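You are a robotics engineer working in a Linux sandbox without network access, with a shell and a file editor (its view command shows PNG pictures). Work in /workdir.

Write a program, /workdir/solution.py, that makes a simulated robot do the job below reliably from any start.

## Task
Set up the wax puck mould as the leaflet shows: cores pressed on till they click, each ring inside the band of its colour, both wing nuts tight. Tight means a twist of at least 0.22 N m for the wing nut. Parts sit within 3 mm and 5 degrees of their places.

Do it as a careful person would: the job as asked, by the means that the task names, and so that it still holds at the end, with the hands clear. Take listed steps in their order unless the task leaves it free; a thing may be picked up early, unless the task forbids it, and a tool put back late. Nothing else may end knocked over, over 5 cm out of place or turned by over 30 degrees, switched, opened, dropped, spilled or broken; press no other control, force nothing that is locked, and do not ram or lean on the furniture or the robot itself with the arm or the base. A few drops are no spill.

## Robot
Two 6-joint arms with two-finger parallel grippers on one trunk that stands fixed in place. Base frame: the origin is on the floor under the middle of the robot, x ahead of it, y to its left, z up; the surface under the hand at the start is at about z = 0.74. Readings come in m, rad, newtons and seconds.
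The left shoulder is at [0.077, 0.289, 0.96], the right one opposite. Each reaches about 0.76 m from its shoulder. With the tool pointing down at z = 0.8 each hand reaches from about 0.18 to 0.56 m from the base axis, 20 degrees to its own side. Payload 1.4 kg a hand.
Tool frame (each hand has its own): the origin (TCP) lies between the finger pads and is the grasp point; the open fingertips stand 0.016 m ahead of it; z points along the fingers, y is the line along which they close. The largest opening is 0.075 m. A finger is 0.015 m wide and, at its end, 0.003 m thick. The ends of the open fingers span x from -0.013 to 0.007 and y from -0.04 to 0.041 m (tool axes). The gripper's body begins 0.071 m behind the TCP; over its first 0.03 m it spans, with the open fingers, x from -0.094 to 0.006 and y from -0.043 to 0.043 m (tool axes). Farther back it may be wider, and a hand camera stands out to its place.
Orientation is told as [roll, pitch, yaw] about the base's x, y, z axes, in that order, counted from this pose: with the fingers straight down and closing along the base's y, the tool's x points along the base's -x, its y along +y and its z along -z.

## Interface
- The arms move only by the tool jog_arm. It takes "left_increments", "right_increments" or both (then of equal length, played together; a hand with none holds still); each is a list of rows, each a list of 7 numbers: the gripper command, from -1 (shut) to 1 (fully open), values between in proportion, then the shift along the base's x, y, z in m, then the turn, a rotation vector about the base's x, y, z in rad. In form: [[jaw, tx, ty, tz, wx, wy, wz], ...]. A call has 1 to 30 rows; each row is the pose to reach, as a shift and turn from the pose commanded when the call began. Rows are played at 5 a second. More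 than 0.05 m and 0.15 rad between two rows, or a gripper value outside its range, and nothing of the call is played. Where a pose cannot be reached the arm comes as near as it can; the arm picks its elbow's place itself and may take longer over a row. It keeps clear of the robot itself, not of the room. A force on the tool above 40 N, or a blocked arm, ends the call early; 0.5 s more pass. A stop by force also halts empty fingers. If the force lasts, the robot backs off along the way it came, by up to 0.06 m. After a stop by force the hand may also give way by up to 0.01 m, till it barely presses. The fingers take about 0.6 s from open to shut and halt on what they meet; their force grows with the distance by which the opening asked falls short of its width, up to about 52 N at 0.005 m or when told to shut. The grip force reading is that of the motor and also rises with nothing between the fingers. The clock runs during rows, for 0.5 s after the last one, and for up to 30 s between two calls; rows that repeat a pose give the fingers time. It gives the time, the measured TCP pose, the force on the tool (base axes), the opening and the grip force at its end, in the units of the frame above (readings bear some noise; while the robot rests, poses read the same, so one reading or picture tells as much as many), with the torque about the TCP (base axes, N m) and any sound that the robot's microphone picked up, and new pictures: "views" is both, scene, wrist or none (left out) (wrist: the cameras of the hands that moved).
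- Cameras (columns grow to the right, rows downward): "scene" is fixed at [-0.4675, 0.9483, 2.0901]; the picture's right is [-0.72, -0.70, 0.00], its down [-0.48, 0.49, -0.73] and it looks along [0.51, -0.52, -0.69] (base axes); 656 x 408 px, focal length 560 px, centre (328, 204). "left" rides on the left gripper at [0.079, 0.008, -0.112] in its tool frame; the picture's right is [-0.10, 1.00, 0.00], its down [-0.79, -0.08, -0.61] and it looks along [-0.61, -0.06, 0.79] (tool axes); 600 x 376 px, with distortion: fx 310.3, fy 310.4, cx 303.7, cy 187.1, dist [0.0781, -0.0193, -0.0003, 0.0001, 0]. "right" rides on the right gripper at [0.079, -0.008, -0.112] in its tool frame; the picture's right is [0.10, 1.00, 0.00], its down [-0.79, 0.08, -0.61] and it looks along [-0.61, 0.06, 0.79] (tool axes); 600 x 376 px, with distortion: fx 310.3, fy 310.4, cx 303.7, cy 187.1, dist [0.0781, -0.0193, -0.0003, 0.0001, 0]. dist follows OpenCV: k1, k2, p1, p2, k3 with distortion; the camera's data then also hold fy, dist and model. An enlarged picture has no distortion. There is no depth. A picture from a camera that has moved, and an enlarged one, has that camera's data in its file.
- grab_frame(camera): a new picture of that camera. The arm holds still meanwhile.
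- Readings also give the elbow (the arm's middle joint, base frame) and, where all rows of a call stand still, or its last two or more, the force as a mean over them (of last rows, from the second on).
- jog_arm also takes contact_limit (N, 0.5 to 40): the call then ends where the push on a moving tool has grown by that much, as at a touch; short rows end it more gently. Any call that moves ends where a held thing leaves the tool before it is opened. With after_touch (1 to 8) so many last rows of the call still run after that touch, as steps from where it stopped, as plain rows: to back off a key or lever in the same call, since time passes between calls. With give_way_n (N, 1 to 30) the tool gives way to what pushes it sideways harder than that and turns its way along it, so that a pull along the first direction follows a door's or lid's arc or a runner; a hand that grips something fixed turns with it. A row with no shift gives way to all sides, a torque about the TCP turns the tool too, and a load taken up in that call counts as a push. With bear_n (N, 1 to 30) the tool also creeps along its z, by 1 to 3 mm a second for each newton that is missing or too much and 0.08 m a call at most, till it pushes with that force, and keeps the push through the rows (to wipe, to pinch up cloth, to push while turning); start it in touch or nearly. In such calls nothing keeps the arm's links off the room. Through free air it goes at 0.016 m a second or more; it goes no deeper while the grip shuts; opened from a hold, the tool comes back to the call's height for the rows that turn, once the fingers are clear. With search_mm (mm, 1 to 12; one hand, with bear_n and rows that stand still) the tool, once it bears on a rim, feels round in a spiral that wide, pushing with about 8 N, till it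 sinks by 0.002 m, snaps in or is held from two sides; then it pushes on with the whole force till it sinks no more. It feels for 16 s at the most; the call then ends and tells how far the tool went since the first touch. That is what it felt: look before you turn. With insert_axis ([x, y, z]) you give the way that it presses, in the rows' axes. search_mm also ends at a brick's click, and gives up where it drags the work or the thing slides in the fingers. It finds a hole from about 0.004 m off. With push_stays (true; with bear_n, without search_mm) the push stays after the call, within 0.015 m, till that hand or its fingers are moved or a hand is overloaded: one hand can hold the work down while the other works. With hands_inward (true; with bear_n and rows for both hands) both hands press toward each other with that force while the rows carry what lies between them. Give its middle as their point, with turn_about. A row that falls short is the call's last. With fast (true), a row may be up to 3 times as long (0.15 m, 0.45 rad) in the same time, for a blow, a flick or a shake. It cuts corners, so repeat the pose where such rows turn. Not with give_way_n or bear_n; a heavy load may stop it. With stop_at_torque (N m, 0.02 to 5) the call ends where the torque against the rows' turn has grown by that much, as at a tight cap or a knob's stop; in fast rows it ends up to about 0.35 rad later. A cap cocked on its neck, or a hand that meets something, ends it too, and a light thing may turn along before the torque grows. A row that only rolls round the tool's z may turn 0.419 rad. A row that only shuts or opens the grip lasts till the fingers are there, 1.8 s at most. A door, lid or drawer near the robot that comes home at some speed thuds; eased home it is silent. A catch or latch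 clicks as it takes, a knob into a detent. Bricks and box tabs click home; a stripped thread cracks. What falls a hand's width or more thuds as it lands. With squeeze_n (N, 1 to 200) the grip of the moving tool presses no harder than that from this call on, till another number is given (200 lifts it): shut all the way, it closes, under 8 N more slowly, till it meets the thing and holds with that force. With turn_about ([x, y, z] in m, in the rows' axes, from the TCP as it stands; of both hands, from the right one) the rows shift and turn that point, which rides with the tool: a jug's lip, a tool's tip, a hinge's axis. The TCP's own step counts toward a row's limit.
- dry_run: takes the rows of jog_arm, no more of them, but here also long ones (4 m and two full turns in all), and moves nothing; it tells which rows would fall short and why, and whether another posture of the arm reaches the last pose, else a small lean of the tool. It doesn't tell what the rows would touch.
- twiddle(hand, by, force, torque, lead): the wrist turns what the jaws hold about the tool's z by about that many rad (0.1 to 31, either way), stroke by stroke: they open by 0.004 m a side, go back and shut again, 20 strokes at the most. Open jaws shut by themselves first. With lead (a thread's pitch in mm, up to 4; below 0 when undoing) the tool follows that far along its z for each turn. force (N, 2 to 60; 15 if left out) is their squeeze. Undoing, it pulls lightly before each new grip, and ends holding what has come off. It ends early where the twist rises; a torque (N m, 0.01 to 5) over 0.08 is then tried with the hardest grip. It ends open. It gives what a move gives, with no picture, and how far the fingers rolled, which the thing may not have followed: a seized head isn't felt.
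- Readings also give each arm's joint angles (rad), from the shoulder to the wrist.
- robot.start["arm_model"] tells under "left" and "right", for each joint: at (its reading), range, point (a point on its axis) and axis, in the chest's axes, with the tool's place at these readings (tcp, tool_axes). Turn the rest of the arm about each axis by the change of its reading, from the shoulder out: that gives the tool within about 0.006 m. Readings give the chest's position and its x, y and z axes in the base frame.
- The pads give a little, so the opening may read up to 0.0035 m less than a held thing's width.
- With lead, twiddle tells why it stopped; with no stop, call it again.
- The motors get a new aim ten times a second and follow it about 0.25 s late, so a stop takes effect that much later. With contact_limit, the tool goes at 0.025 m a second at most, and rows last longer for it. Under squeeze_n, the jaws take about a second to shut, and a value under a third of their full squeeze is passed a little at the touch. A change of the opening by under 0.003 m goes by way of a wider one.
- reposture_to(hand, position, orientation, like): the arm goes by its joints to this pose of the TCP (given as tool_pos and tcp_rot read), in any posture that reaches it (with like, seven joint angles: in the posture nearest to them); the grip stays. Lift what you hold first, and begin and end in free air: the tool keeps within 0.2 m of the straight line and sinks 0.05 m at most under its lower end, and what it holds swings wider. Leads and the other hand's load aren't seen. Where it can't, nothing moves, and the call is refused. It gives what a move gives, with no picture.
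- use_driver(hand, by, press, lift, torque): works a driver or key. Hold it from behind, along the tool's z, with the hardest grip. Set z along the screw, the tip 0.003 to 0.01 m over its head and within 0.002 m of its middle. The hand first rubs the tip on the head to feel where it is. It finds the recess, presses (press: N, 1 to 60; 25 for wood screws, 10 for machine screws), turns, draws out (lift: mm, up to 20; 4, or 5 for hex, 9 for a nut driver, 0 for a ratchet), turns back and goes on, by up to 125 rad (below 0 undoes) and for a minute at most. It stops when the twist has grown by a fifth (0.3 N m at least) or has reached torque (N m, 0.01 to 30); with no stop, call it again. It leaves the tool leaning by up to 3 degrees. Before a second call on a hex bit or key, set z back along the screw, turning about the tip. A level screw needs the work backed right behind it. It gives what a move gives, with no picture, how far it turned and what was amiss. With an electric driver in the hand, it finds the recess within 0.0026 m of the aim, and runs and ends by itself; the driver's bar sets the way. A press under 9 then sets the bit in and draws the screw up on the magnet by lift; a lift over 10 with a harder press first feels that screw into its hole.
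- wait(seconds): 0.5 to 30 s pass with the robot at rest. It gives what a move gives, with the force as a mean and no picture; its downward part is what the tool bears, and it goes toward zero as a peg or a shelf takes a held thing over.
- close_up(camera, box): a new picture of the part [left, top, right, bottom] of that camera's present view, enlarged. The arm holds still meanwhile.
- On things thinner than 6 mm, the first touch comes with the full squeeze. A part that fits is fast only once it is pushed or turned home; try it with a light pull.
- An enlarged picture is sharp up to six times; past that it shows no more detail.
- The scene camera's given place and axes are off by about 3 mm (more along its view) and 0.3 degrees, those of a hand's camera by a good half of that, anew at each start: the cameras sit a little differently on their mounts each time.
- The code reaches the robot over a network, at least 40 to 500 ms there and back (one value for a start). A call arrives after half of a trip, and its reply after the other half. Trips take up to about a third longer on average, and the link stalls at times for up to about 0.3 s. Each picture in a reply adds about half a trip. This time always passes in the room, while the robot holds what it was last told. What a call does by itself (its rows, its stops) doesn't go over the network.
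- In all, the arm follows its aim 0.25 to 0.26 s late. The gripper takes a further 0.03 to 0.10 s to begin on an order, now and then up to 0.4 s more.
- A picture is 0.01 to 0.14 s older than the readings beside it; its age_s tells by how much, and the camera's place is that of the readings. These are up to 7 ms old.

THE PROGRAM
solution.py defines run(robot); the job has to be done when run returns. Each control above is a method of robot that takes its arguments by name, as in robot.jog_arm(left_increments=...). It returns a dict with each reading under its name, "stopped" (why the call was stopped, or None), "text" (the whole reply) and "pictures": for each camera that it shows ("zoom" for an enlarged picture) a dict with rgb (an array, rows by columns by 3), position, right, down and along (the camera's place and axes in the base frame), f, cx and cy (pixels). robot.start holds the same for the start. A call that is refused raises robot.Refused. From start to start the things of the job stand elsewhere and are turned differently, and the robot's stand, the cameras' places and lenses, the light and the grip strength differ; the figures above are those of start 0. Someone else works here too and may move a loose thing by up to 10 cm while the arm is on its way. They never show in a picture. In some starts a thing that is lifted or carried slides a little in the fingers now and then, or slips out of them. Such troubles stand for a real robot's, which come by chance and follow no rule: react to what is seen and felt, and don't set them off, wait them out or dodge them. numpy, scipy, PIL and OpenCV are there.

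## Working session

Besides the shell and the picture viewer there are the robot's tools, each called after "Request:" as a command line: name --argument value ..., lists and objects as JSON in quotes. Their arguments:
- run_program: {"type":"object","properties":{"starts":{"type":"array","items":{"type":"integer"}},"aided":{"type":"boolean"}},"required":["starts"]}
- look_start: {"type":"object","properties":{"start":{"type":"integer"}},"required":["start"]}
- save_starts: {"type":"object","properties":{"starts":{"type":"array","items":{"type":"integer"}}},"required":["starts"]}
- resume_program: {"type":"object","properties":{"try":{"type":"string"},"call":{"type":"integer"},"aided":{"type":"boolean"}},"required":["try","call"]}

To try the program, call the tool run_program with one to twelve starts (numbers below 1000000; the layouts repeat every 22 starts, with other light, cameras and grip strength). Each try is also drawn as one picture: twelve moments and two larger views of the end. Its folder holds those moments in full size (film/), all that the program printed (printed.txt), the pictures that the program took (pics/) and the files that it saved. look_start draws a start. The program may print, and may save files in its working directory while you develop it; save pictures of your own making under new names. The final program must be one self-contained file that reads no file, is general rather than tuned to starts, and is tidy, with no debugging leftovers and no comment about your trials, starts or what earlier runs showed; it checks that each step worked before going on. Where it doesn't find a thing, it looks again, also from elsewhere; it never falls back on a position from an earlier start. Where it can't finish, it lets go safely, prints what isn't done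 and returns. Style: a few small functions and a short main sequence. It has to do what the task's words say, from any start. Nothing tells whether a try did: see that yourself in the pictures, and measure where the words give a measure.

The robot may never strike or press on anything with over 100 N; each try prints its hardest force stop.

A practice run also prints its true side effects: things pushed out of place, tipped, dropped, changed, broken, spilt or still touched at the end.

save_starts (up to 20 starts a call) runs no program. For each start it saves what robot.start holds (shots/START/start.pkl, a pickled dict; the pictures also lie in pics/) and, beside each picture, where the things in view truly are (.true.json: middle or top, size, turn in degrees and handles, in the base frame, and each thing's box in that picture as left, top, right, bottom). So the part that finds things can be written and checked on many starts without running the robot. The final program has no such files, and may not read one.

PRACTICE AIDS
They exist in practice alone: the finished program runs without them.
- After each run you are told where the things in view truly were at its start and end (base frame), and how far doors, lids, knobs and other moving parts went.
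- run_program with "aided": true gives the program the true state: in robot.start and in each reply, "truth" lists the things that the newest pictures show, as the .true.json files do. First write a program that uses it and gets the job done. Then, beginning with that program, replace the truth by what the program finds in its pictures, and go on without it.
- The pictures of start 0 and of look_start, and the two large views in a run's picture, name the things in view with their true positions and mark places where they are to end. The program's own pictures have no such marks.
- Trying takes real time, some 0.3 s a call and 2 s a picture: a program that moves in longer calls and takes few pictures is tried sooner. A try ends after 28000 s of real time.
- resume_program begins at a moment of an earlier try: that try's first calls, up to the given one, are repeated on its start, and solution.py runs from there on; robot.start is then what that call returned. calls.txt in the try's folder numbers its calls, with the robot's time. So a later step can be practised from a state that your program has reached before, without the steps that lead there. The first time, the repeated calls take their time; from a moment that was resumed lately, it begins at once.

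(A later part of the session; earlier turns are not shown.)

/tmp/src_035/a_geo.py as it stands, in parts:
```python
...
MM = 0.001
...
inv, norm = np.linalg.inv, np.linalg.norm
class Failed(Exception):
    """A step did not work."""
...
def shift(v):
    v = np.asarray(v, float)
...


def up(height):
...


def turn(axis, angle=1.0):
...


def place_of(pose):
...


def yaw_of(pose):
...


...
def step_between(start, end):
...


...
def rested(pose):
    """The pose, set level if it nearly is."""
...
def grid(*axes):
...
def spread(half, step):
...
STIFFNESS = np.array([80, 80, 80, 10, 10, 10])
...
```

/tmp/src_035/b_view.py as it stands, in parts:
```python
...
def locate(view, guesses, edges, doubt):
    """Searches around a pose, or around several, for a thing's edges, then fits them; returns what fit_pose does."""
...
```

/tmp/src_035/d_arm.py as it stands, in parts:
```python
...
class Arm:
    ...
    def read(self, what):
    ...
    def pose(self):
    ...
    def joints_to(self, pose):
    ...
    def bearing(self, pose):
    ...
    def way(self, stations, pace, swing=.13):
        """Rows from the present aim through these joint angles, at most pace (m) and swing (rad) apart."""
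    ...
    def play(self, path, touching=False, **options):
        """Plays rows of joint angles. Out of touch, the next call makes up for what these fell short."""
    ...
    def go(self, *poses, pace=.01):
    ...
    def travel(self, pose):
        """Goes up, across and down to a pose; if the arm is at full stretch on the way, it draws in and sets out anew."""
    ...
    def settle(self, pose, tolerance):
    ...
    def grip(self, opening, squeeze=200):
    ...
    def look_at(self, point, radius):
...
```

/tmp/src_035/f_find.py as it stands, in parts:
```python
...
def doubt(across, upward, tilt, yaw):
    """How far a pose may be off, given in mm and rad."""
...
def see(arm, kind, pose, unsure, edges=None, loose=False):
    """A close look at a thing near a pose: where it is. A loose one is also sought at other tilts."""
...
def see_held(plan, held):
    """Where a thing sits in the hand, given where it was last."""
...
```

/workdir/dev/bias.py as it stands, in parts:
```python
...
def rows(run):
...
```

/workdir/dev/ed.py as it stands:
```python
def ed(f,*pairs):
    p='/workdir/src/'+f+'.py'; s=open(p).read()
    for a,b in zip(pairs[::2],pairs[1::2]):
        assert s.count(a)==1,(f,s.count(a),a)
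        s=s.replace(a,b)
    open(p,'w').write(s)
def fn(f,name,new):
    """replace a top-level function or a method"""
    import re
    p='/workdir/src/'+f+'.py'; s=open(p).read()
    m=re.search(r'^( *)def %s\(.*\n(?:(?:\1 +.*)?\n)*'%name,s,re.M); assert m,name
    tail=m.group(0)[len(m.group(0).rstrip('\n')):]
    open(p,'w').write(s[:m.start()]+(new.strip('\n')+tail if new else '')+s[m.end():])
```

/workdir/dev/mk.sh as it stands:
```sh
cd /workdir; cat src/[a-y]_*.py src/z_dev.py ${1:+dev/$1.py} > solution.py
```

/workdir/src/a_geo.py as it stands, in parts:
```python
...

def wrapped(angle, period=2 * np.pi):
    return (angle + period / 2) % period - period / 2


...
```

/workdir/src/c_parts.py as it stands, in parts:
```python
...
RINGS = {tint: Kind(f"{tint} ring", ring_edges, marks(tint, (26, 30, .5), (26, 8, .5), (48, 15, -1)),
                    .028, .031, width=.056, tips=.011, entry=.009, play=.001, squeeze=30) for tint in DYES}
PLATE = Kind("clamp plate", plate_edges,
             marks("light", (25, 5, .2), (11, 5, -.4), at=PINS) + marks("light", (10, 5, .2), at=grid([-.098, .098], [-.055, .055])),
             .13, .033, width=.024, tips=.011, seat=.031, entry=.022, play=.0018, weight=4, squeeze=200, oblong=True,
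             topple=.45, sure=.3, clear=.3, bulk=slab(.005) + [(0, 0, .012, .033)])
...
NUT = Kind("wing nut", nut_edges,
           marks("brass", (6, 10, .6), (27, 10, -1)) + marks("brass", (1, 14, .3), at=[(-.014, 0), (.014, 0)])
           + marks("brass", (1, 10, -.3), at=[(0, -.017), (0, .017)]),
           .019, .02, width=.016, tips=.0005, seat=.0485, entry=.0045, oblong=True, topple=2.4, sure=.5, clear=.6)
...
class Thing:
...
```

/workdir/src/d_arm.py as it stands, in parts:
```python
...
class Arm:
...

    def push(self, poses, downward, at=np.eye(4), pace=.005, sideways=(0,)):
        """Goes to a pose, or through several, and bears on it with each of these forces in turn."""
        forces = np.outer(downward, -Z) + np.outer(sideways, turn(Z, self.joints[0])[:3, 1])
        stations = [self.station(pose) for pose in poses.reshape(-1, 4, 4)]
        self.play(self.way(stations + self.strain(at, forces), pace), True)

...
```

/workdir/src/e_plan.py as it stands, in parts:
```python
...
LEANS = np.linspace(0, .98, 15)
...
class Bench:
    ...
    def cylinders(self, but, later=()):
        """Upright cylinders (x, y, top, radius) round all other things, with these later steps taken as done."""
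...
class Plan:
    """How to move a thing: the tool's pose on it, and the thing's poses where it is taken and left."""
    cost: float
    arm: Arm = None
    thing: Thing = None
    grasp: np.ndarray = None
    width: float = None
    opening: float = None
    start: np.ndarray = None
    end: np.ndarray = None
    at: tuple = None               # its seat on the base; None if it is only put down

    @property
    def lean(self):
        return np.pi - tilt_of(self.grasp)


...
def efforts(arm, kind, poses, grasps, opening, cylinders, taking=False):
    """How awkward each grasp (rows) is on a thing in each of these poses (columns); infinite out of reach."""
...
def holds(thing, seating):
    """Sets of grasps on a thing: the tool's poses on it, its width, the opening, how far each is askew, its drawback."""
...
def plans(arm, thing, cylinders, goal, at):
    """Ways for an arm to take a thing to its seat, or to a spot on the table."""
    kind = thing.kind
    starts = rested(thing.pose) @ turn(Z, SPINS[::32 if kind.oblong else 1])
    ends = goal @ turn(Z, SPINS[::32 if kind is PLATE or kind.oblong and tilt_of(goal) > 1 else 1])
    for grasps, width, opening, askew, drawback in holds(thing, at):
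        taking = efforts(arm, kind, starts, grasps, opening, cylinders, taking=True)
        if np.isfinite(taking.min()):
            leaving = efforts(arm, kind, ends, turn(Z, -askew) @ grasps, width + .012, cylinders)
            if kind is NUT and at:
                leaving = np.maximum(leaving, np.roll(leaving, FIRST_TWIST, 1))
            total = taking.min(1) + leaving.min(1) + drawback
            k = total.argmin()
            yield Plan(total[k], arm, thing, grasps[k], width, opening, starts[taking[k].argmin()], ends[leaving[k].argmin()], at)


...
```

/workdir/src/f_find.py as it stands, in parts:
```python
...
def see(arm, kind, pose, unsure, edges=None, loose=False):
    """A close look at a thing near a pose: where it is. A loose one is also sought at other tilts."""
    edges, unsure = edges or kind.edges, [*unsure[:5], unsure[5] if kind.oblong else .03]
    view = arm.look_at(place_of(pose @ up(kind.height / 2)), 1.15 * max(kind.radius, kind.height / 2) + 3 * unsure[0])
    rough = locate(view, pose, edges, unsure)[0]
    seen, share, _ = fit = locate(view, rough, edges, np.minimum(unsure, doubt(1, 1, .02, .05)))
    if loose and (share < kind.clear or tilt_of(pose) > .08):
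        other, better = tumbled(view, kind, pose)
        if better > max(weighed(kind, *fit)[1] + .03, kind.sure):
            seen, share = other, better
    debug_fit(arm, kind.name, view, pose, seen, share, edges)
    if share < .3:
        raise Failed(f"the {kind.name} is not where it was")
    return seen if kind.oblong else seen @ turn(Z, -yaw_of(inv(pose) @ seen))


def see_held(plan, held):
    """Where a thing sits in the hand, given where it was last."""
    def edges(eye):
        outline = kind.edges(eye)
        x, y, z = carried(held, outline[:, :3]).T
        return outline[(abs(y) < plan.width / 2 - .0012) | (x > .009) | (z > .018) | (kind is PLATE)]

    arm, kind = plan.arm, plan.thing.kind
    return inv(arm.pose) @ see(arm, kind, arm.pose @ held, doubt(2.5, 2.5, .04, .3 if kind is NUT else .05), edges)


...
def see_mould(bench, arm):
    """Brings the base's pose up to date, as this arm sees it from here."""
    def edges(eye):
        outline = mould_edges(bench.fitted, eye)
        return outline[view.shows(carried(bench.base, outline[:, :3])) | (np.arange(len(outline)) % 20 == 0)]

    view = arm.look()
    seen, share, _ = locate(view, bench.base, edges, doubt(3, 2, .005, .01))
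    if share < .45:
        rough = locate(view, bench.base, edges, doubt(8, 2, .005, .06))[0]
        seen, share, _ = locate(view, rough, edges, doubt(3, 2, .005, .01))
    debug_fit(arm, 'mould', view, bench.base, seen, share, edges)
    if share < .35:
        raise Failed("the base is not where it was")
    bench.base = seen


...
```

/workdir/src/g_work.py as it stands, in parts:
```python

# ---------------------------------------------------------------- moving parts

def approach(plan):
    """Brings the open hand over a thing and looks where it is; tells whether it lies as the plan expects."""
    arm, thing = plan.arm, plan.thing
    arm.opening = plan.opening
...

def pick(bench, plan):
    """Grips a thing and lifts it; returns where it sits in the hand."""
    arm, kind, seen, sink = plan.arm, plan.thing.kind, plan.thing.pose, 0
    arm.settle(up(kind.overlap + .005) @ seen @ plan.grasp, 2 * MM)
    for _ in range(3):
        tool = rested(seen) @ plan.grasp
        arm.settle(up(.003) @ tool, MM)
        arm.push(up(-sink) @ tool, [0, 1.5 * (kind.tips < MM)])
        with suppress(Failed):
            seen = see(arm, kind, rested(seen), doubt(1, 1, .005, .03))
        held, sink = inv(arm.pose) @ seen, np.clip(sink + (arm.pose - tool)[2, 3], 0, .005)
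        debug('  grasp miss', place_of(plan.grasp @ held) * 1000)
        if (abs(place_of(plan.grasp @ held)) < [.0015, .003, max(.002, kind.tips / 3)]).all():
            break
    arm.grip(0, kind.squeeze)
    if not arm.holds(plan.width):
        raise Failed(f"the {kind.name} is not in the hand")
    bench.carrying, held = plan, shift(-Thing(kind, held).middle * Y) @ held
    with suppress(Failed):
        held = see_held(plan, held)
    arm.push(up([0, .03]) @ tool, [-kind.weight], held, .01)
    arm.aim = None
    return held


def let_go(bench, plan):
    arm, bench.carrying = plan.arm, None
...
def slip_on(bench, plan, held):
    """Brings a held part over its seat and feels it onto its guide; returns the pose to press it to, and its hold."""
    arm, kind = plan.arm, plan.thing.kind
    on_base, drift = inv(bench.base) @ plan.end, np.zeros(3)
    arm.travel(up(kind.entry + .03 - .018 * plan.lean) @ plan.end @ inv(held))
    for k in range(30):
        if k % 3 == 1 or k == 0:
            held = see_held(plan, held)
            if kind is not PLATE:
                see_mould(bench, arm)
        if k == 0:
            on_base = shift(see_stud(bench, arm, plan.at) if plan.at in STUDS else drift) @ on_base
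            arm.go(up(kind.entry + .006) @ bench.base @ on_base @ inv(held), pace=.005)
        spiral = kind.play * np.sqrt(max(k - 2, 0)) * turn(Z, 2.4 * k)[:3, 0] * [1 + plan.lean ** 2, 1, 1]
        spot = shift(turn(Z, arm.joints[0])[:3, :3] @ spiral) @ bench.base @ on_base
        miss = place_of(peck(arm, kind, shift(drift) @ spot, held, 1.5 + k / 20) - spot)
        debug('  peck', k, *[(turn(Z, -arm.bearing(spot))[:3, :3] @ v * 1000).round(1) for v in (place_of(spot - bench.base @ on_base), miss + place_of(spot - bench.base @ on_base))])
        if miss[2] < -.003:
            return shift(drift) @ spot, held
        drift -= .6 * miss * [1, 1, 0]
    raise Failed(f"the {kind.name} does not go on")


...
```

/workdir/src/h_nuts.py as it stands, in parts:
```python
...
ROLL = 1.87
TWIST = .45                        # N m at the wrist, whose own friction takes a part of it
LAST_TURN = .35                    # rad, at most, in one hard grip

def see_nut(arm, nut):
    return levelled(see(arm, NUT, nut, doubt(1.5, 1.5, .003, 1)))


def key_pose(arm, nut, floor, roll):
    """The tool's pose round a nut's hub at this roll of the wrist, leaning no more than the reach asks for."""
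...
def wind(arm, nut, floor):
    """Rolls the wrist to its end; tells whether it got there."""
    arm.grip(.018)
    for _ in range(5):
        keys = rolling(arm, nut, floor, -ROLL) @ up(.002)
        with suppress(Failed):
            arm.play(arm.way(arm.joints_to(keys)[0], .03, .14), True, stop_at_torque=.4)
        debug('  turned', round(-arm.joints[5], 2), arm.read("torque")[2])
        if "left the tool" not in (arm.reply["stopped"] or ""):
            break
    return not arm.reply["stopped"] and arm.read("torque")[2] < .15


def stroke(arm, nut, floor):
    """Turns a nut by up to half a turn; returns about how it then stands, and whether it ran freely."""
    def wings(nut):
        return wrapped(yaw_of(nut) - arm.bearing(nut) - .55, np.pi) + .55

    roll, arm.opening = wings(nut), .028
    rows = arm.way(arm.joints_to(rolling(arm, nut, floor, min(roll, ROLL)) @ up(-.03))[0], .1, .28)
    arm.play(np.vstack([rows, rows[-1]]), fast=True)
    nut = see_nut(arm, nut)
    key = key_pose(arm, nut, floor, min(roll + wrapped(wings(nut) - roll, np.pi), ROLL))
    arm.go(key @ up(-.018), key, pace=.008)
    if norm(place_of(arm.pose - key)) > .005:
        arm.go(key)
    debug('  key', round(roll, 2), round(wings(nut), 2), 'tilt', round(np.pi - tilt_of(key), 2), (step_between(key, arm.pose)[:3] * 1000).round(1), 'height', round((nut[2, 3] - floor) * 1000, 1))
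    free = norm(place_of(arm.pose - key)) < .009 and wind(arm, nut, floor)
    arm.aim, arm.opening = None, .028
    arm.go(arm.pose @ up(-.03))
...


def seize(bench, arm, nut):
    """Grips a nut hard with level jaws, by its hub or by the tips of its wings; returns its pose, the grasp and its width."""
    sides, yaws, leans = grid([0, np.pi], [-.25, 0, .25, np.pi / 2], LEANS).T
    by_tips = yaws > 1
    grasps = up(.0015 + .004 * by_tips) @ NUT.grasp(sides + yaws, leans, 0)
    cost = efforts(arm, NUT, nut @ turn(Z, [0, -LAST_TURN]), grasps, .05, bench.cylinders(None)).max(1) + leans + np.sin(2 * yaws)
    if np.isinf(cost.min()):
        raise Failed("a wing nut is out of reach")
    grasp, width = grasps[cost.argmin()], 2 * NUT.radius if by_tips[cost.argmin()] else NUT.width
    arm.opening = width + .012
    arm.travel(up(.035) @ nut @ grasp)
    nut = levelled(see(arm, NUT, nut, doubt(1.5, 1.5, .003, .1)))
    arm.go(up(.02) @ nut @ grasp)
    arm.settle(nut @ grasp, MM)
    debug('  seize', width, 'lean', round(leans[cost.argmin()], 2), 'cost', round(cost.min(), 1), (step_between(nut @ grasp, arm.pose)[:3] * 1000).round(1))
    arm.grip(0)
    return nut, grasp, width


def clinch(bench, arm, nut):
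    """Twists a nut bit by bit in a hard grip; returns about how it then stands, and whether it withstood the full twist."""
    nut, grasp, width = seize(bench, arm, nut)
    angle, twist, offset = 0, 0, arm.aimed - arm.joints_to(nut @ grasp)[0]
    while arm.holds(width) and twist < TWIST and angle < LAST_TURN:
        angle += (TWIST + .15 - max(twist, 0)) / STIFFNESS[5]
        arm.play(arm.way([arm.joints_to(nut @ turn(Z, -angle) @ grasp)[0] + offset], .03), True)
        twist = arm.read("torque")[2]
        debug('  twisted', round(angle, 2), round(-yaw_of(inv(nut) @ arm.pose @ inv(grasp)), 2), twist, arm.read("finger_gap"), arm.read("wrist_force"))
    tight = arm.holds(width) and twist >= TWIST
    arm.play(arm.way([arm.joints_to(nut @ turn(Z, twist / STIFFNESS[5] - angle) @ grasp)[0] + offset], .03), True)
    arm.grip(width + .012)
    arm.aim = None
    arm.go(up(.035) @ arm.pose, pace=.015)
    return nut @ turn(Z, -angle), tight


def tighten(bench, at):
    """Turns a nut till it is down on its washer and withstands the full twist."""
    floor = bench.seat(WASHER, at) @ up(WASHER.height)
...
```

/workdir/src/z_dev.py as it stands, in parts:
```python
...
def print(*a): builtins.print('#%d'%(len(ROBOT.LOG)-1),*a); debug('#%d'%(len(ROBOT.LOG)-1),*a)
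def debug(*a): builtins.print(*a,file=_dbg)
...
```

```bash
cd /workdir/dev; python3 - <<'E'
from ed import *
fn('h_nuts','seize','''
def seize(bench, arm, nut):
    """Grips a nut hard by the tips of its wings, or by its hub with the wings just clear; returns its pose and the grasp."""
    sides, by_tips, slopes, leans = grid([0, np.pi], [0, 1], spread(.21, .1), LEANS).T
    pivots = up(.005 + .011 * by_tips)
    grasps = (turn(Z, sides + np.where(by_tips, np.pi / 2, .33 * leans - .58)) @ pivots @ turn(X, slopes) @ inv(pivots)
              @ up(np.where(by_tips, .0055, .0015 + .007 * abs(slopes))) @ NUT.grasp(0, leans, 0))
    cost = efforts(arm, NUT, nut @ turn(Z, [0, -LAST_TURN]), grasps, .028, bench.cylinders(None)).max(1)
    best = (cost + leans - .3 * by_tips).argmin()
    if np.isinf(cost[best]):
        raise Failed("a wing nut is out of reach")
    grasp, arm.opening = grasps[best], .05 if by_tips[best] else .028
    arm.travel(up(.035) @ nut @ grasp)
    nut = see_nut(arm, nut)
    arm.go(up(.02) @ nut @ grasp)
    arm.lower(nut @ grasp)
    debug('  seize', by_tips[best], 'lean', '%.2f/%.1f' % (leans[best], slopes[best]), 'cost', round(cost[best], 1), (step_between(nut @ grasp, arm.pose)[:3] * 1000).round(1))
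    arm.grip(0)
    return nut, grasp
''')
fn('h_nuts','clinch','''
def clinch(bench, arm, nut):
    """Twists a nut bit by bit in a hard grip; returns about how it then stands, and whether it withstood the full twist."""
    def twist_to(angle):
        arm.play(arm.way([arm.joints_to(nut @ turn(Z, -angle) @ grasp)[0] + offset], .03), True)
        debug('  twisted', round(angle, 2), round(-yaw_of(inv(nut) @ arm.pose @ inv(grasp)), 2), arm.read("torque")[2], arm.read("finger_gap"), arm.read("wrist_force"))
        return arm.read("torque")[2] * (arm.read("finger_gap") > .012)

    nut, grasp = seize(bench, arm, nut)
    angle, twist, offset = 0, arm.read("torque")[2], arm.aimed - arm.joints_to(nut @ grasp)[0]
    while twist < TWIST and angle < LAST_TURN:
        angle += (TWIST + .15 - max(twist, 0)) / STIFFNESS[5]
        twist = twist_to(angle)
    twist_to(angle - twist / STIFFNESS[5])
    arm.grip(max(arm.read("finger_gap") + .012, .028))
    arm.aim = None
    arm.go(up(.035) @ arm.pose, pace=.015)
    return nut @ turn(Z, -angle), twist >= TWIST
''')
ed('h_nuts','LAST_TURN = .35 ','LAST_TURN = .25 ','doubt(1.5, 1.5, .003, 1)','doubt(2, 1.5, .003, 1)',
'''    arm.grip(.018)
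    for _ in range(5):''','''    with suppress(Failed):
        arm.grip(.018)
    for _ in range(5):''',
'''    rows = arm.way(arm.joints_to(rolling(arm, nut, floor, min(roll, ROLL)) @ up(-.03))[0], .1, .28)
    arm.play(np.vstack([rows, rows[-1]]), fast=True)
''','''    arm.play(rolling(arm, nut, floor, min(roll, ROLL), -.03))
''','''        keys = rolling(arm, nut, floor, -ROLL) @ up(.002)
        with suppress(Failed):
            arm.play(arm.way(arm.joints_to(keys)[0], .03, .14), True, stop_at_torque=.4)
''','''        with suppress(Failed):
            arm.play(rolling(arm, nut, floor, -ROLL, .002), True, stop_at_torque=.4)
''')
fn('h_nuts','rolling','''
def rolling(arm, nut, floor, end, depth):
    """Rows that roll the key round a nut, so much deeper than where it fits, from where the wrist stands to this roll."""
    start = np.arctan2(*(turn(Z, arm.bearing(nut))[:3, 1] @ arm.pose[:3, :2] * [-1, 1]))
    keys = np.array([key_pose(arm, nut, floor, roll) @ up(depth) for roll in np.linspace(start, end, 8)[1:]])
    return arm.way(arm.joints_to(keys)[0], .03, .14)
''')
ed('d_arm','''    def push(self''','''    def lower(self, pose):
        """Settles just over a pose and sinks to it, bit by bit as the joints' friction gives."""
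        self.settle(up(.003) @ pose, MM)
        for _ in range(5):
            if (self.pose - pose)[2, 3] > MM:
                self.go(pose, pace=.005)

    def push(self''')
fn('g_work','pick','''
def pick(bench, plan):
    """Grips a thing and lifts it; returns where it sits in the hand."""
    arm, kind, seen = plan.arm, plan.thing.kind, plan.thing.pose
    arm.settle(up(kind.overlap + .005) @ seen @ plan.grasp, 2 * MM)
    for _ in range(4):
        tool = rested(seen) @ plan.grasp
        arm.lower(tool)
        if kind.tips < MM:
            arm.push(tool, [1.5])
        with suppress(Failed):
            seen = see(arm, kind, rested(seen), doubt(1, 1, .005, .03))
        held = inv(arm.pose) @ seen
        debug('  grasp miss', place_of(plan.grasp @ held) * 1000)
        if (abs(place_of(plan.grasp @ held)) < [.0015, .003, max(.002, kind.tips / 3)]).all():
            break
    arm.grip(0, kind.squeeze)
    if not arm.holds(plan.width):
        raise Failed(f"the {kind.name} is not in the hand")
    bench.carrying, held = plan, shift(-Thing(kind, held).middle * Y) @ held @ turn(Z, plan.askew)
    with suppress(Failed):
        held = see_held(plan, held)
    arm.push(up([0, .03]) @ tool, [-kind.weight], held, .01)
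    arm.aim = None
    return held
''')
ed('g_work','''        spiral = kind.play * np.sqrt(max(k - 2, 0)) * turn(Z, 2.4 * k)[:3, 0] * [1 + plan.lean ** 2, 1, 1]
''','''        spiral = kind.play * np.sqrt(max(k - 2, 0)) * turn(Z, 2.4 * k)[:3, 0] * [1 + plan.lean ** 2 / 2, 1, 1] - GIVE * X
''','''        if miss[2] < -.003:
''','''        if norm(miss[:2]) > .01:
            break
        if miss[2] < -.003:
''','''# ---------------------------------------------------------------- moving parts
''','''# ---------------------------------------------------------------- moving parts

GIVE = .0008                       # how far outward a held part gives when it bears on something

''')
ed('c_parts','play=.001, squeeze=30','squeeze=30')
ed('e_plan','''    opening: float = None
''','''    opening: float = None
    askew: float = 0               # how far the closing jaws will turn it
''','grasps[k], width, opening, starts','grasps[k], width, opening, askew[k],\n                       starts')
ed('a_geo','''def wrapped(''','''def spun_like(pose, other):
    """The pose, turned about its own z to face like the other."""
    return pose @ turn(Z, -yaw_of(inv(other) @ pose))


def wrapped(''')
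ed('f_find','''    view = arm.look_at(place_of(pose @ up(kind.height / 2)), 1.15 * max(kind.radius, kind.height / 2) + 3 * unsure[0])
    rough = locate(view, pose, edges, unsure)[0]
    seen, share, _ = fit = locate(view, rough, edges, np.minimum(unsure, doubt(1, 1, .02, .05)))
''','''    for _ in range(2):                              # the arm may still sway at the first look
        view = arm.look_at(Thing(kind, pose).middle, 1.15 * max(kind.radius, kind.height / 2) + 3 * unsure[0])
        rough = locate(view, pose, edges, unsure)[0]
        seen, share, _ = fit = locate(view, rough, edges, np.minimum(unsure, doubt(1, 1, .02, .05)))
        if share > .45:
            break
''','else seen @ turn(Z, -yaw_of(inv(pose) @ seen))','else spun_like(seen, pose)',
'''    return inv(arm.pose) @ see(arm, kind, arm.pose @ held, doubt(2.5, 2.5, .04, .3 if kind is NUT else .05), edges)
''','''    seen = inv(arm.pose) @ see(arm, kind, arm.pose @ held, doubt(2.5, 2.5, .04, .3 if kind is NUT else .05), edges)
    return seen if kind is PLATE else spun_like(seen, held)
''','if share < .35:','if share < .25:')
E
grep -n "see_nut" ../src/h_nuts.py; python3 - <<'E'
from off import *
print(spread(min(2*1,np.pi/2),.08)[[0,-1]])
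E
```

```text
11:def see_nut(arm, nut):
51:    nut = see_nut(arm, nut)
75:    nut = see_nut(arm, nut)
117:            nut, tight = clinch(bench, arm, see_nut(arm, nut))
[-1.52  1.52]
```

```bash
cd /workdir/dev; python3 - <<'E'
from ed import *
ed('d_arm','''        """Settles just over a pose and sinks to it, bit by bit as the joints' friction gives."""
        self.settle(up(.003) @ pose, MM)
''','''        """Sinks to a pose from just over it, bit by bit as the joints' friction gives."""
''')
ed('g_work','''        arm.lower(tool)
        if kind.tips < MM:
            arm.push(tool, [1.5])
''','''        arm.settle(up(.003) @ tool, MM)
        if kind.tips < MM:                          # the fingertips feel for what it lies on
            arm.push(tool, [0, 1.5])
        else:
            arm.lower(tool)
''')
ed('h_nuts','''    arm.lower(nut @ grasp)
''','''    arm.settle(up(.003) @ nut @ grasp, MM)
    arm.lower(nut @ grasp)
''')
E
sh mk.sh; python3 pl.py 1 | cut -c1-300
```

```text
1 (13s): clR 3.4/48
```

Request:
run_program --starts '[121,143,67,89,29,30,31,34,38]' --aided true

```text
start 121: the program ran to its end; ended at 1992 s after 1009 calls; force stops 0; side effects: none; picture: runs/037_start121/film.png
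truly, at the start (base frame, m): mould base middle [0.653, -0.055, 0.773], turned 97.0 degrees; stamp disc middle [0.52, 0.322, 0.762], turned -94.0 degrees; mould ring middle [0.384, 0.223, 0.755], turned -82.0 degrees; stamp disc middle [0.515, 0.257, 0.762], turned -94.0 degrees; mould ring middle [0.327, -0.026, 0.755], turned -67.0 degrees; stamp disc middle [0.51, 0.191, 0.762], turned -94.0 degrees; mould ring middle [0.708, 0.216, 0.755], turned -20.0 degrees; stamp disc middle [0.505, 0.125, 0.762], turned -94.0 degrees; mould ring middle [0.385, 0.403, 0.755], turned 80.0 degrees; clamp plate middle [0.672, -0.334, 0.756], turned -103.0 degrees; thick washer middle [0.409, -0.245, 0.742], turned 142.0 degrees; thick washer middle [0.521, -0.015, 0.742], turned -23.0 degrees; mould core middle [0.322, -0.311, 0.76], turned 97.0 degrees; mould core middle [0.504, 0.06, 0.76], turned 4.0 degrees; mould core middle [0.441, -0.044, 0.76], turned -148.0 degrees; mould core middle [0.4, -0.062, 0.76], turned 121.0 degrees
truly, at the end (base frame, m): mould base middle [0.653, -0.055, 0.773], turned 97.0 degrees; stamp disc middle [0.608, -0.02, 0.758], turned -109.0 degrees; mould ring middle [0.698, -0.092, 0.769], turned -151.0 degrees; stamp disc middle [0.618, -0.101, 0.758], turned -173.0 degrees; mould ring middle [0.617, -0.101, 0.769], turned -111.0 degrees; stamp disc middle [0.687, -0.009, 0.758], turned -121.0 degrees; mould ring middle [0.687, -0.009, 0.769], turned -3.0 degrees; stamp disc middle [0.697, -0.091, 0.758], turned -151.0 degrees; mould ring middle [0.608, -0.02, 0.769], turned 35.0 degrees; clamp plate middle [0.652, -0.056, 0.801], turned -83.0 degrees; thick washer middle [0.666, -0.152, 0.792], turned 110.0 degrees; thick washer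 middle [0.641, 0.042, 0.792], turned -56.0 degrees; mould core middle [0.618, -0.101, 0.783], turned 167.0 degrees; mould core middle [0.698, -0.091, 0.783], turned -31.0 degrees; mould core middle [0.608, -0.02, 0.783], turned -158.0 degrees; mould core middle [0.687, -0.009, 0.783], turned 113.0 degrees
#322 Setback: the teal ring is not where it was
#1009 The mould is set up.

start 143: the program ran to its end; ended at 2200 s after 947 calls; force stops 0; side effects: none; picture: runs/037_start143/film.png
truly, at the start (base frame, m): mould base middle [0.653, -0.055, 0.773], turned 97.0 degrees; stamp disc middle [0.52, 0.322, 0.762], turned -94.0 degrees; mould ring middle [0.384, 0.223, 0.755], turned -82.0 degrees; stamp disc middle [0.515, 0.257, 0.762], turned -94.0 degrees; mould ring middle [0.327, -0.026, 0.755], turned -67.0 degrees; stamp disc middle [0.51, 0.191, 0.762], turned -94.0 degrees; mould ring middle [0.708, 0.216, 0.755], turned -20.0 degrees; stamp disc middle [0.505, 0.125, 0.762], turned -94.0 degrees; mould ring middle [0.385, 0.403, 0.755], turned 80.0 degrees; clamp plate middle [0.672, -0.334, 0.756], turned -103.0 degrees; thick washer middle [0.409, -0.245, 0.742], turned 142.0 degrees; thick washer middle [0.521, -0.015, 0.742], turned -23.0 degrees; mould core middle [0.322, -0.311, 0.76], turned 97.0 degrees; mould core middle [0.504, 0.06, 0.76], turned 4.0 degrees; mould core middle [0.441, -0.044, 0.76], turned -148.0 degrees; mould core middle [0.4, -0.062, 0.76], turned 121.0 degrees
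truly, at the end (base frame, m): mould base middle [0.653, -0.055, 0.773], turned 97.0 degrees; stamp disc middle [0.608, -0.019, 0.758], turned -110.0 degrees; mould ring middle [0.697, -0.091, 0.769], turned -150.0 degrees; stamp disc middle [0.618, -0.101, 0.758], turned -175.0 degrees; mould ring middle [0.617, -0.101, 0.769], turned -99.0 degrees; stamp disc middle [0.687, -0.009, 0.758], turned -116.0 degrees; mould ring middle [0.686, -0.009, 0.769], turned -2.0 degrees; stamp disc middle [0.697, -0.091, 0.758], turned -153.0 degrees; mould ring middle [0.608, -0.019, 0.769], turned 36.0 degrees; clamp plate middle [0.652, -0.056, 0.801], turned -83.0 degrees; thick washer middle [0.665, -0.152, 0.792], turned 140.0 degrees; thick washer middle [0.641, 0.041, 0.792], turned -66.0 degrees; mould core middle [0.618, -0.101, 0.783], turned 171.0 degrees; mould core middle [0.698, -0.091, 0.783], turned -31.0 degrees; mould core middle [0.608, -0.02, 0.783], turned -160.0 degrees; mould core middle [0.687, -0.01, 0.783], turned 112.0 degrees
#317 Setback: the teal ring does not sit in its place
#430 Setback: the washer is not where it was
#947 The mould is set up.

start 67: the program ran to its end; ended at 1681 s after 868 calls; force stops 0; side effects: none; picture: runs/037_start67/film.png
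truly, at the start (base frame, m): mould base middle [0.571, 0.115, 0.773], turned -159.0 degrees; stamp disc middle [0.513, 0.487, 0.762], turned -90.0 degrees; mould ring middle [0.563, 0.584, 0.755], turned 139.0 degrees; stamp disc middle [0.513, 0.421, 0.762], turned -90.0 degrees; mould ring middle [0.249, 0.335, 0.755], turned 50.0 degrees; stamp disc middle [0.513, 0.355, 0.762], turned -90.0 degrees; mould ring middle [0.646, 0.305, 0.755], turned -120.0 degrees; stamp disc middle [0.513, 0.289, 0.762], turned -90.0 degrees; mould ring middle [0.276, 0.211, 0.755], turned -5.0 degrees; clamp plate middle [0.576, -0.163, 0.756], turned -91.0 degrees; thick washer middle [0.378, -0.228, 0.742], turned -174.0 degrees; thick washer middle [0.386, 0.108, 0.742], turned 94.0 degrees; mould core middle [0.445, -0.146, 0.76], turned -158.0 degrees; mould core middle [0.426, -0.085, 0.76], turned 92.0 degrees; mould core middle [0.356, -0.057, 0.76], turned 37.0 degrees; mould core middle [0.464, -0.277, 0.76], turned -175.0 degrees
truly, at the end (base frame, m): mould base middle [0.571, 0.115, 0.773], turned -159.0 degrees; stamp disc middle [0.547, 0.063, 0.758], turned -170.0 degrees; mould ring middle [0.595, 0.167, 0.769], turned 79.0 degrees; stamp disc middle [0.595, 0.167, 0.758], turned -119.0 degrees; mould ring middle [0.518, 0.138, 0.769], turned -57.0 degrees; stamp disc middle [0.623, 0.092, 0.758], turned -159.0 degrees; mould ring middle [0.623, 0.092, 0.769], turned -144.0 degrees; stamp disc middle [0.518, 0.138, 0.758], turned -74.0 degrees; clamp plate middle [0.571, 0.114, 0.801], turned 20.0 degrees; thick washer middle [0.664, 0.149, 0.792], turned 160.0 degrees; mould core middle [0.624, 0.092, 0.783], turned -125.0 degrees; mould core middle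 [0.596, 0.167, 0.783], turned 124.0 degrees; mould core middle [0.519, 0.138, 0.783], turned 70.0 degrees; mould core middle [0.547, 0.063, 0.783], turned -140.0 degrees; wing nut middle [0.48, 0.08, 0.805], turned 11.0 degrees; wing nut middle [0.663, 0.149, 0.805], turned 135.0 degrees
#267 Setback: the orange ring is not where it was
#306 Setback: the orange ring is not in the hand
#868 The mould is set up.

start 89: the program ran to its end; ended at 1843 s after 869 calls; force stops 0; side effects: none; picture: runs/037_start89/film.png
truly, at the start (base frame, m): mould base middle [0.571, 0.115, 0.773], turned -159.0 degrees; stamp disc middle [0.513, 0.487, 0.762], turned -90.0 degrees; mould ring middle [0.563, 0.584, 0.755], turned 139.0 degrees; stamp disc middle [0.513, 0.421, 0.762], turned -90.0 degrees; mould ring middle [0.249, 0.335, 0.755], turned 50.0 degrees; stamp disc middle [0.513, 0.355, 0.762], turned -90.0 degrees; mould ring middle [0.646, 0.305, 0.755], turned -120.0 degrees; stamp disc middle [0.513, 0.289, 0.762], turned -90.0 degrees; mould ring middle [0.276, 0.211, 0.755], turned -5.0 degrees; clamp plate middle [0.576, -0.163, 0.756], turned -91.0 degrees; thick washer middle [0.378, -0.228, 0.742], turned -174.0 degrees; thick washer middle [0.386, 0.108, 0.742], turned 94.0 degrees; mould core middle [0.445, -0.146, 0.76], turned -158.0 degrees; mould core middle [0.426, -0.085, 0.76], turned 92.0 degrees; mould core middle [0.356, -0.057, 0.76], turned 37.0 degrees; mould core middle [0.464, -0.277, 0.76], turned -175.0 degrees
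truly, at the end (base frame, m): mould base middle [0.571, 0.115, 0.773], turned -159.0 degrees; stamp disc middle [0.623, 0.092, 0.758], turned -158.0 degrees; mould ring middle [0.595, 0.167, 0.769], turned 98.0 degrees; stamp disc middle [0.519, 0.138, 0.758], turned 71.0 degrees; mould ring middle [0.518, 0.138, 0.769], turned -54.0 degrees; stamp disc middle [0.595, 0.167, 0.758], turned -51.0 degrees; mould ring middle [0.623, 0.092, 0.769], turned -146.0 degrees; stamp disc middle [0.547, 0.063, 0.758], turned -115.0 degrees; clamp plate middle [0.571, 0.115, 0.801], turned 20.0 degrees; thick washer middle [0.664, 0.149, 0.792], turned -170.0 degrees; mould core middle [0.624, 0.092, 0.783], turned -126.0 degrees; mould core middle [0.596, 0.167, 0.783], turned 123.0 degrees; mould core middle [0.519, 0.138, 0.783], turned 67.0 degrees; mould core middle [0.547, 0.063, 0.783], turned -139.0 degrees; wing nut middle [0.48, 0.08, 0.805], turned 55.0 degrees; wing nut middle [0.663, 0.149, 0.805], turned 122.0 degrees
#87 Setback: stopped in row 8 (left hand): the held thing left the tool; the commanded pose is now the measured one
#869 The mould is set up.

start 29: the program ran to its end; ended at 1502 s after 669 calls; force stops 0; side effects: none; picture: runs/037_start29/film.png
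truly, at the start (base frame, m): mould base middle [0.38, -0.09, 0.773], turned -175.0 degrees; stamp disc middle [0.485, 0.306, 0.762], turned -98.0 degrees; mould ring middle [0.625, 0.171, 0.755], turned -155.0 degrees; stamp disc middle [0.476, 0.241, 0.762], turned -98.0 degrees; mould ring middle [0.584, 0.053, 0.755], turned -135.0 degrees; stamp disc middle [0.467, 0.176, 0.762], turned -98.0 degrees; mould ring middle [0.26, 0.15, 0.755], turned -171.0 degrees; stamp disc middle [0.459, 0.11, 0.762], turned -98.0 degrees; mould ring middle [0.364, 0.118, 0.755], turned -37.0 degrees; clamp plate middle [0.562, -0.324, 0.756], turned -161.0 degrees; thick washer middle [0.579, -0.126, 0.742], turned -110.0 degrees; thick washer middle [0.324, -0.266, 0.742], turned -85.0 degrees; mould core middle [0.534, -0.019, 0.76], turned 39.0 degrees; mould core middle [0.553, -0.063, 0.76], turned 0.0 degrees; mould core middle [0.639, -0.14, 0.76], turned 34.0 degrees; mould core middle [0.382, -0.297, 0.76], turned -78.0 degrees
truly, at the end (base frame, m): mould base middle [0.38, -0.09, 0.773], turned -175.0 degrees; stamp disc middle [0.342, -0.134, 0.758], turned 162.0 degrees; mould ring middle [0.341, -0.133, 0.769], turned 167.0 degrees; stamp disc middle [0.335, -0.054, 0.758], turned -96.0 degrees; mould ring middle [0.334, -0.054, 0.769], turned -160.0 degrees; stamp disc middle [0.416, -0.047, 0.758], turned -71.0 degrees; mould ring middle [0.423, -0.127, 0.769], turned 166.0 degrees; stamp disc middle [0.424, -0.127, 0.758], turned -121.0 degrees; mould ring middle [0.416, -0.047, 0.769], turned -57.0 degrees; clamp plate middle [0.378, -0.091, 0.801], turned 5.0 degrees; thick washer middle [0.477, -0.081, 0.792], turned -129.0 degrees; thick washer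 middle [0.282, -0.099, 0.792], turned -156.0 degrees; mould core middle [0.417, -0.047, 0.783], turned 45.0 degrees; mould core middle [0.335, -0.054, 0.783], turned 21.0 degrees; mould core middle [0.424, -0.127, 0.783], turned 46.0 degrees; mould core middle [0.342, -0.134, 0.783], turned -46.0 degrees
#669 The mould is set up.

start 30: the program ran to its end; ended at 2226 s after 951 calls; force stops 0; side effects: none; picture: runs/037_start30/film.png
truly, at the start (base frame, m): mould base middle [0.52, 0.048, 0.773], turned -92.0 degrees; stamp disc middle [0.343, 0.415, 0.762], turned -70.0 degrees; mould ring middle [0.669, 0.259, 0.755], turned 37.0 degrees; stamp disc middle [0.366, 0.353, 0.762], turned -70.0 degrees; mould ring middle [0.542, 0.451, 0.755], turned -59.0 degrees; stamp disc middle [0.389, 0.291, 0.762], turned -70.0 degrees; mould ring middle [0.358, 0.121, 0.755], turned 160.0 degrees; stamp disc middle [0.412, 0.23, 0.762], turned -70.0 degrees; mould ring middle [0.66, 0.013, 0.755], turned -31.0 degrees; clamp plate middle [0.684, -0.318, 0.756], turned -75.0 degrees; thick washer middle [0.393, -0.025, 0.742], turned 24.0 degrees; thick washer middle [0.468, -0.379, 0.742], turned -64.0 degrees; mould core middle [0.453, -0.135, 0.76], turned 18.0 degrees; mould core middle [0.372, -0.121, 0.76], turned 20.0 degrees; mould core middle [0.593, -0.106, 0.76], turned -102.0 degrees; mould core middle [0.609, -0.153, 0.76], turned -112.0 degrees
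truly, at the end (base frame, m): mould base middle [0.513, 0.052, 0.773], turned -88.0 degrees; stamp disc middle [0.474, 0.01, 0.758], turned -122.0 degrees; mould ring middle [0.472, 0.092, 0.769], turned 16.0 degrees; stamp disc middle [0.551, 0.094, 0.758], turned -57.0 degrees; mould ring middle [0.551, 0.094, 0.769], turned -112.0 degrees; stamp disc middle [0.472, 0.092, 0.758], turned 171.0 degrees; mould ring middle [0.474, 0.01, 0.769], turned 153.0 degrees; stamp disc middle [0.554, 0.013, 0.758], turned -70.0 degrees; mould ring middle [0.554, 0.012, 0.769], turned -4.0 degrees; clamp plate middle [0.513, 0.052, 0.801], turned -88.0 degrees; thick washer middle [0.51, 0.15, 0.792], turned -112.0 degrees; thick washer middle [0.517, -0.046, 0.792], turned 121.0 degrees; mould core middle [0.474, 0.01, 0.783], turned 37.0 degrees; mould core middle [0.552, 0.095, 0.783], turned 49.0 degrees; mould core middle [0.554, 0.013, 0.783], turned -88.0 degrees; mould core middle [0.472, 0.092, 0.783], turned -77.0 degrees
#630 Setback: the wing nut is not where it was
#951 The mould is set up.

start 31: the program ran to its end; ended at 1606 s after 836 calls; force stops 0; side effects: none; picture: runs/037_start31/film.png
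truly, at the start (base frame, m): mould base middle [0.434, -0.182, 0.773], turned 7.0 degrees; stamp disc middle [0.461, 0.162, 0.762], turned -93.0 degrees; mould ring middle [0.549, 0.21, 0.755], turned 84.0 degrees; stamp disc middle [0.457, 0.097, 0.762], turned -93.0 degrees; mould ring middle [0.361, 0.259, 0.755], turned -135.0 degrees; stamp disc middle [0.453, 0.031, 0.762], turned -93.0 degrees; mould ring middle [0.639, 0.067, 0.755], turned -97.0 degrees; stamp disc middle [0.449, -0.035, 0.762], turned -93.0 degrees; mould ring middle [0.62, -0.085, 0.755], turned 44.0 degrees; clamp plate middle [0.628, -0.554, 0.756], turned 27.0 degrees; thick washer middle [0.63, -0.238, 0.742], turned 46.0 degrees; thick washer middle [0.398, -0.521, 0.742], turned -149.0 degrees; mould core middle [0.697, -0.246, 0.76], turned 47.0 degrees; mould core middle [0.265, -0.331, 0.76], turned -174.0 degrees; mould core middle [0.491, -0.406, 0.76], turned 105.0 degrees; mould core middle [0.611, -0.3, 0.76], turned -173.0 degrees
truly, at the end (base frame, m): mould base middle [0.434, -0.182, 0.773], turned 7.0 degrees; stamp disc middle [0.389, -0.147, 0.758], turned -81.0 degrees; mould ring middle [0.469, -0.136, 0.769], turned 44.0 degrees; stamp disc middle [0.479, -0.216, 0.758], turned -119.0 degrees; mould ring middle [0.479, -0.216, 0.769], turned 174.0 degrees; stamp disc middle [0.47, -0.137, 0.758], turned -136.0 degrees; mould ring middle [0.388, -0.146, 0.769], turned -129.0 degrees; stamp disc middle [0.398, -0.227, 0.758], turned -113.0 degrees; mould ring middle [0.398, -0.227, 0.769], turned 36.0 degrees; clamp plate middle [0.433, -0.181, 0.801], turned 7.0 degrees; thick washer middle [0.532, -0.169, 0.792], turned -86.0 degrees; mould core middle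 [0.398, -0.227, 0.783], turned 86.0 degrees; mould core middle [0.389, -0.147, 0.783], turned -98.0 degrees; mould core middle [0.47, -0.137, 0.783], turned 141.0 degrees; mould core middle [0.48, -0.217, 0.783], turned -159.0 degrees; wing nut middle [0.532, -0.17, 0.805], turned -167.0 degrees
#172 Setback: the core does not click
#322 Setback: the orange ring is not where it was
#836 The mould is set up.

start 34: the program ran to its end; ended at 1773 s after 856 calls; force stops 0; side effects: none; picture: runs/037_start34/film.png
truly, at the start (base frame, m): mould base middle [0.531, -0.118, 0.773], turned -88.0 degrees; stamp disc middle [0.448, 0.296, 0.762], turned -88.0 degrees; mould ring middle [0.465, 0.404, 0.755], turned 79.0 degrees; stamp disc middle [0.45, 0.23, 0.762], turned -88.0 degrees; mould ring middle [0.313, 0.229, 0.755], turned -179.0 degrees; stamp disc middle [0.453, 0.164, 0.762], turned -88.0 degrees; mould ring middle [0.565, 0.098, 0.755], turned -83.0 degrees; stamp disc middle [0.455, 0.099, 0.762], turned -88.0 degrees; mould ring middle [0.327, -0.086, 0.755], turned -103.0 degrees; clamp plate middle [0.641, -0.436, 0.756], turned -178.0 degrees; thick washer middle [0.647, -0.165, 0.742], turned 69.0 degrees; thick washer middle [0.4, -0.395, 0.742], turned -15.0 degrees; mould core middle [0.478, -0.422, 0.76], turned 87.0 degrees; mould core middle [0.463, -0.268, 0.76], turned 162.0 degrees; mould core middle [0.307, -0.276, 0.76], turned 125.0 degrees; mould core middle [0.407, -0.019, 0.76], turned -120.0 degrees
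truly, at the end (base frame, m): mould base middle [0.531, -0.118, 0.773], turned -88.0 degrees; stamp disc middle [0.57, -0.076, 0.758], turned -86.0 degrees; mould ring middle [0.489, -0.078, 0.769], turned 32.0 degrees; stamp disc middle [0.49, -0.078, 0.758], turned -111.0 degrees; mould ring middle [0.569, -0.076, 0.769], turned 160.0 degrees; stamp disc middle [0.492, -0.16, 0.758], turned -119.0 degrees; mould ring middle [0.492, -0.16, 0.769], turned -104.0 degrees; stamp disc middle [0.572, -0.158, 0.758], turned -104.0 degrees; mould ring middle [0.571, -0.158, 0.769], turned -117.0 degrees; clamp plate middle [0.53, -0.119, 0.801], turned -88.0 degrees; thick washer middle [0.529, -0.019, 0.792], turned -135.0 degrees; thick washer middle [0.534, -0.215, 0.792], turned -83.0 degrees; mould core middle [0.57, -0.076, 0.783], turned 128.0 degrees; mould core middle [0.492, -0.16, 0.783], turned 177.0 degrees; mould core middle [0.49, -0.078, 0.783], turned 43.0 degrees; mould core middle [0.572, -0.158, 0.783], turned -141.0 degrees
#856 The mould is set up.

start 38: the program ran to its end; ended at 1567 s after 823 calls; force stops 0; side effects: none; picture: runs/037_start38/film.png
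truly, at the start (base frame, m): mould base middle [0.484, -0.027, 0.773], turned -90.0 degrees; stamp disc middle [0.445, 0.339, 0.762], turned -90.0 degrees; mould ring middle [0.664, -0.014, 0.755], turned -107.0 degrees; stamp disc middle [0.445, 0.273, 0.762], turned -90.0 degrees; mould ring middle [0.543, 0.151, 0.755], turned -50.0 degrees; stamp disc middle [0.445, 0.207, 0.762], turned -90.0 degrees; mould ring middle [0.243, -0.017, 0.755], turned 140.0 degrees; stamp disc middle [0.445, 0.141, 0.762], turned -90.0 degrees; mould ring middle [0.656, 0.265, 0.755], turned -145.0 degrees; clamp plate middle [0.575, -0.332, 0.756], turned -97.0 degrees; thick washer middle [0.358, -0.085, 0.742], turned 44.0 degrees; thick washer middle [0.38, -0.165, 0.742], turned 78.0 degrees; mould core middle [0.622, -0.098, 0.76], turned -121.0 degrees; mould core middle [0.702, -0.127, 0.76], turned -128.0 degrees; mould core middle [0.408, -0.284, 0.76], turned -90.0 degrees; mould core middle [0.374, -0.243, 0.76], turned 89.0 degrees
truly, at the end (base frame, m): mould base middle [0.484, -0.027, 0.773], turned -90.0 degrees; stamp disc middle [0.444, -0.068, 0.758], turned -142.0 degrees; mould ring middle [0.443, 0.014, 0.769], turned -129.0 degrees; stamp disc middle [0.524, 0.015, 0.758], turned -60.0 degrees; mould ring middle [0.523, 0.015, 0.769], turned -76.0 degrees; stamp disc middle [0.444, 0.014, 0.758], turned 144.0 degrees; mould ring middle [0.444, -0.069, 0.769], turned -171.0 degrees; stamp disc middle [0.524, -0.067, 0.758], turned -103.0 degrees; mould ring middle [0.523, -0.067, 0.769], turned 179.0 degrees; clamp plate middle [0.484, -0.028, 0.801], turned -89.0 degrees; thick washer middle [0.484, 0.072, 0.792], turned 125.0 degrees; thick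 washer middle [0.485, -0.125, 0.792], turned -61.0 degrees; mould core middle [0.524, -0.068, 0.783], turned -124.0 degrees; mould core middle [0.524, 0.014, 0.783], turned -115.0 degrees; mould core middle [0.444, -0.068, 0.783], turned -65.0 degrees; mould core middle [0.444, 0.014, 0.783], turned 115.0 degrees
#144 Setback: stopped in row 13 (left hand): the held thing left the tool; the commanded pose is now the measured one
#823 The mould is set up.
```

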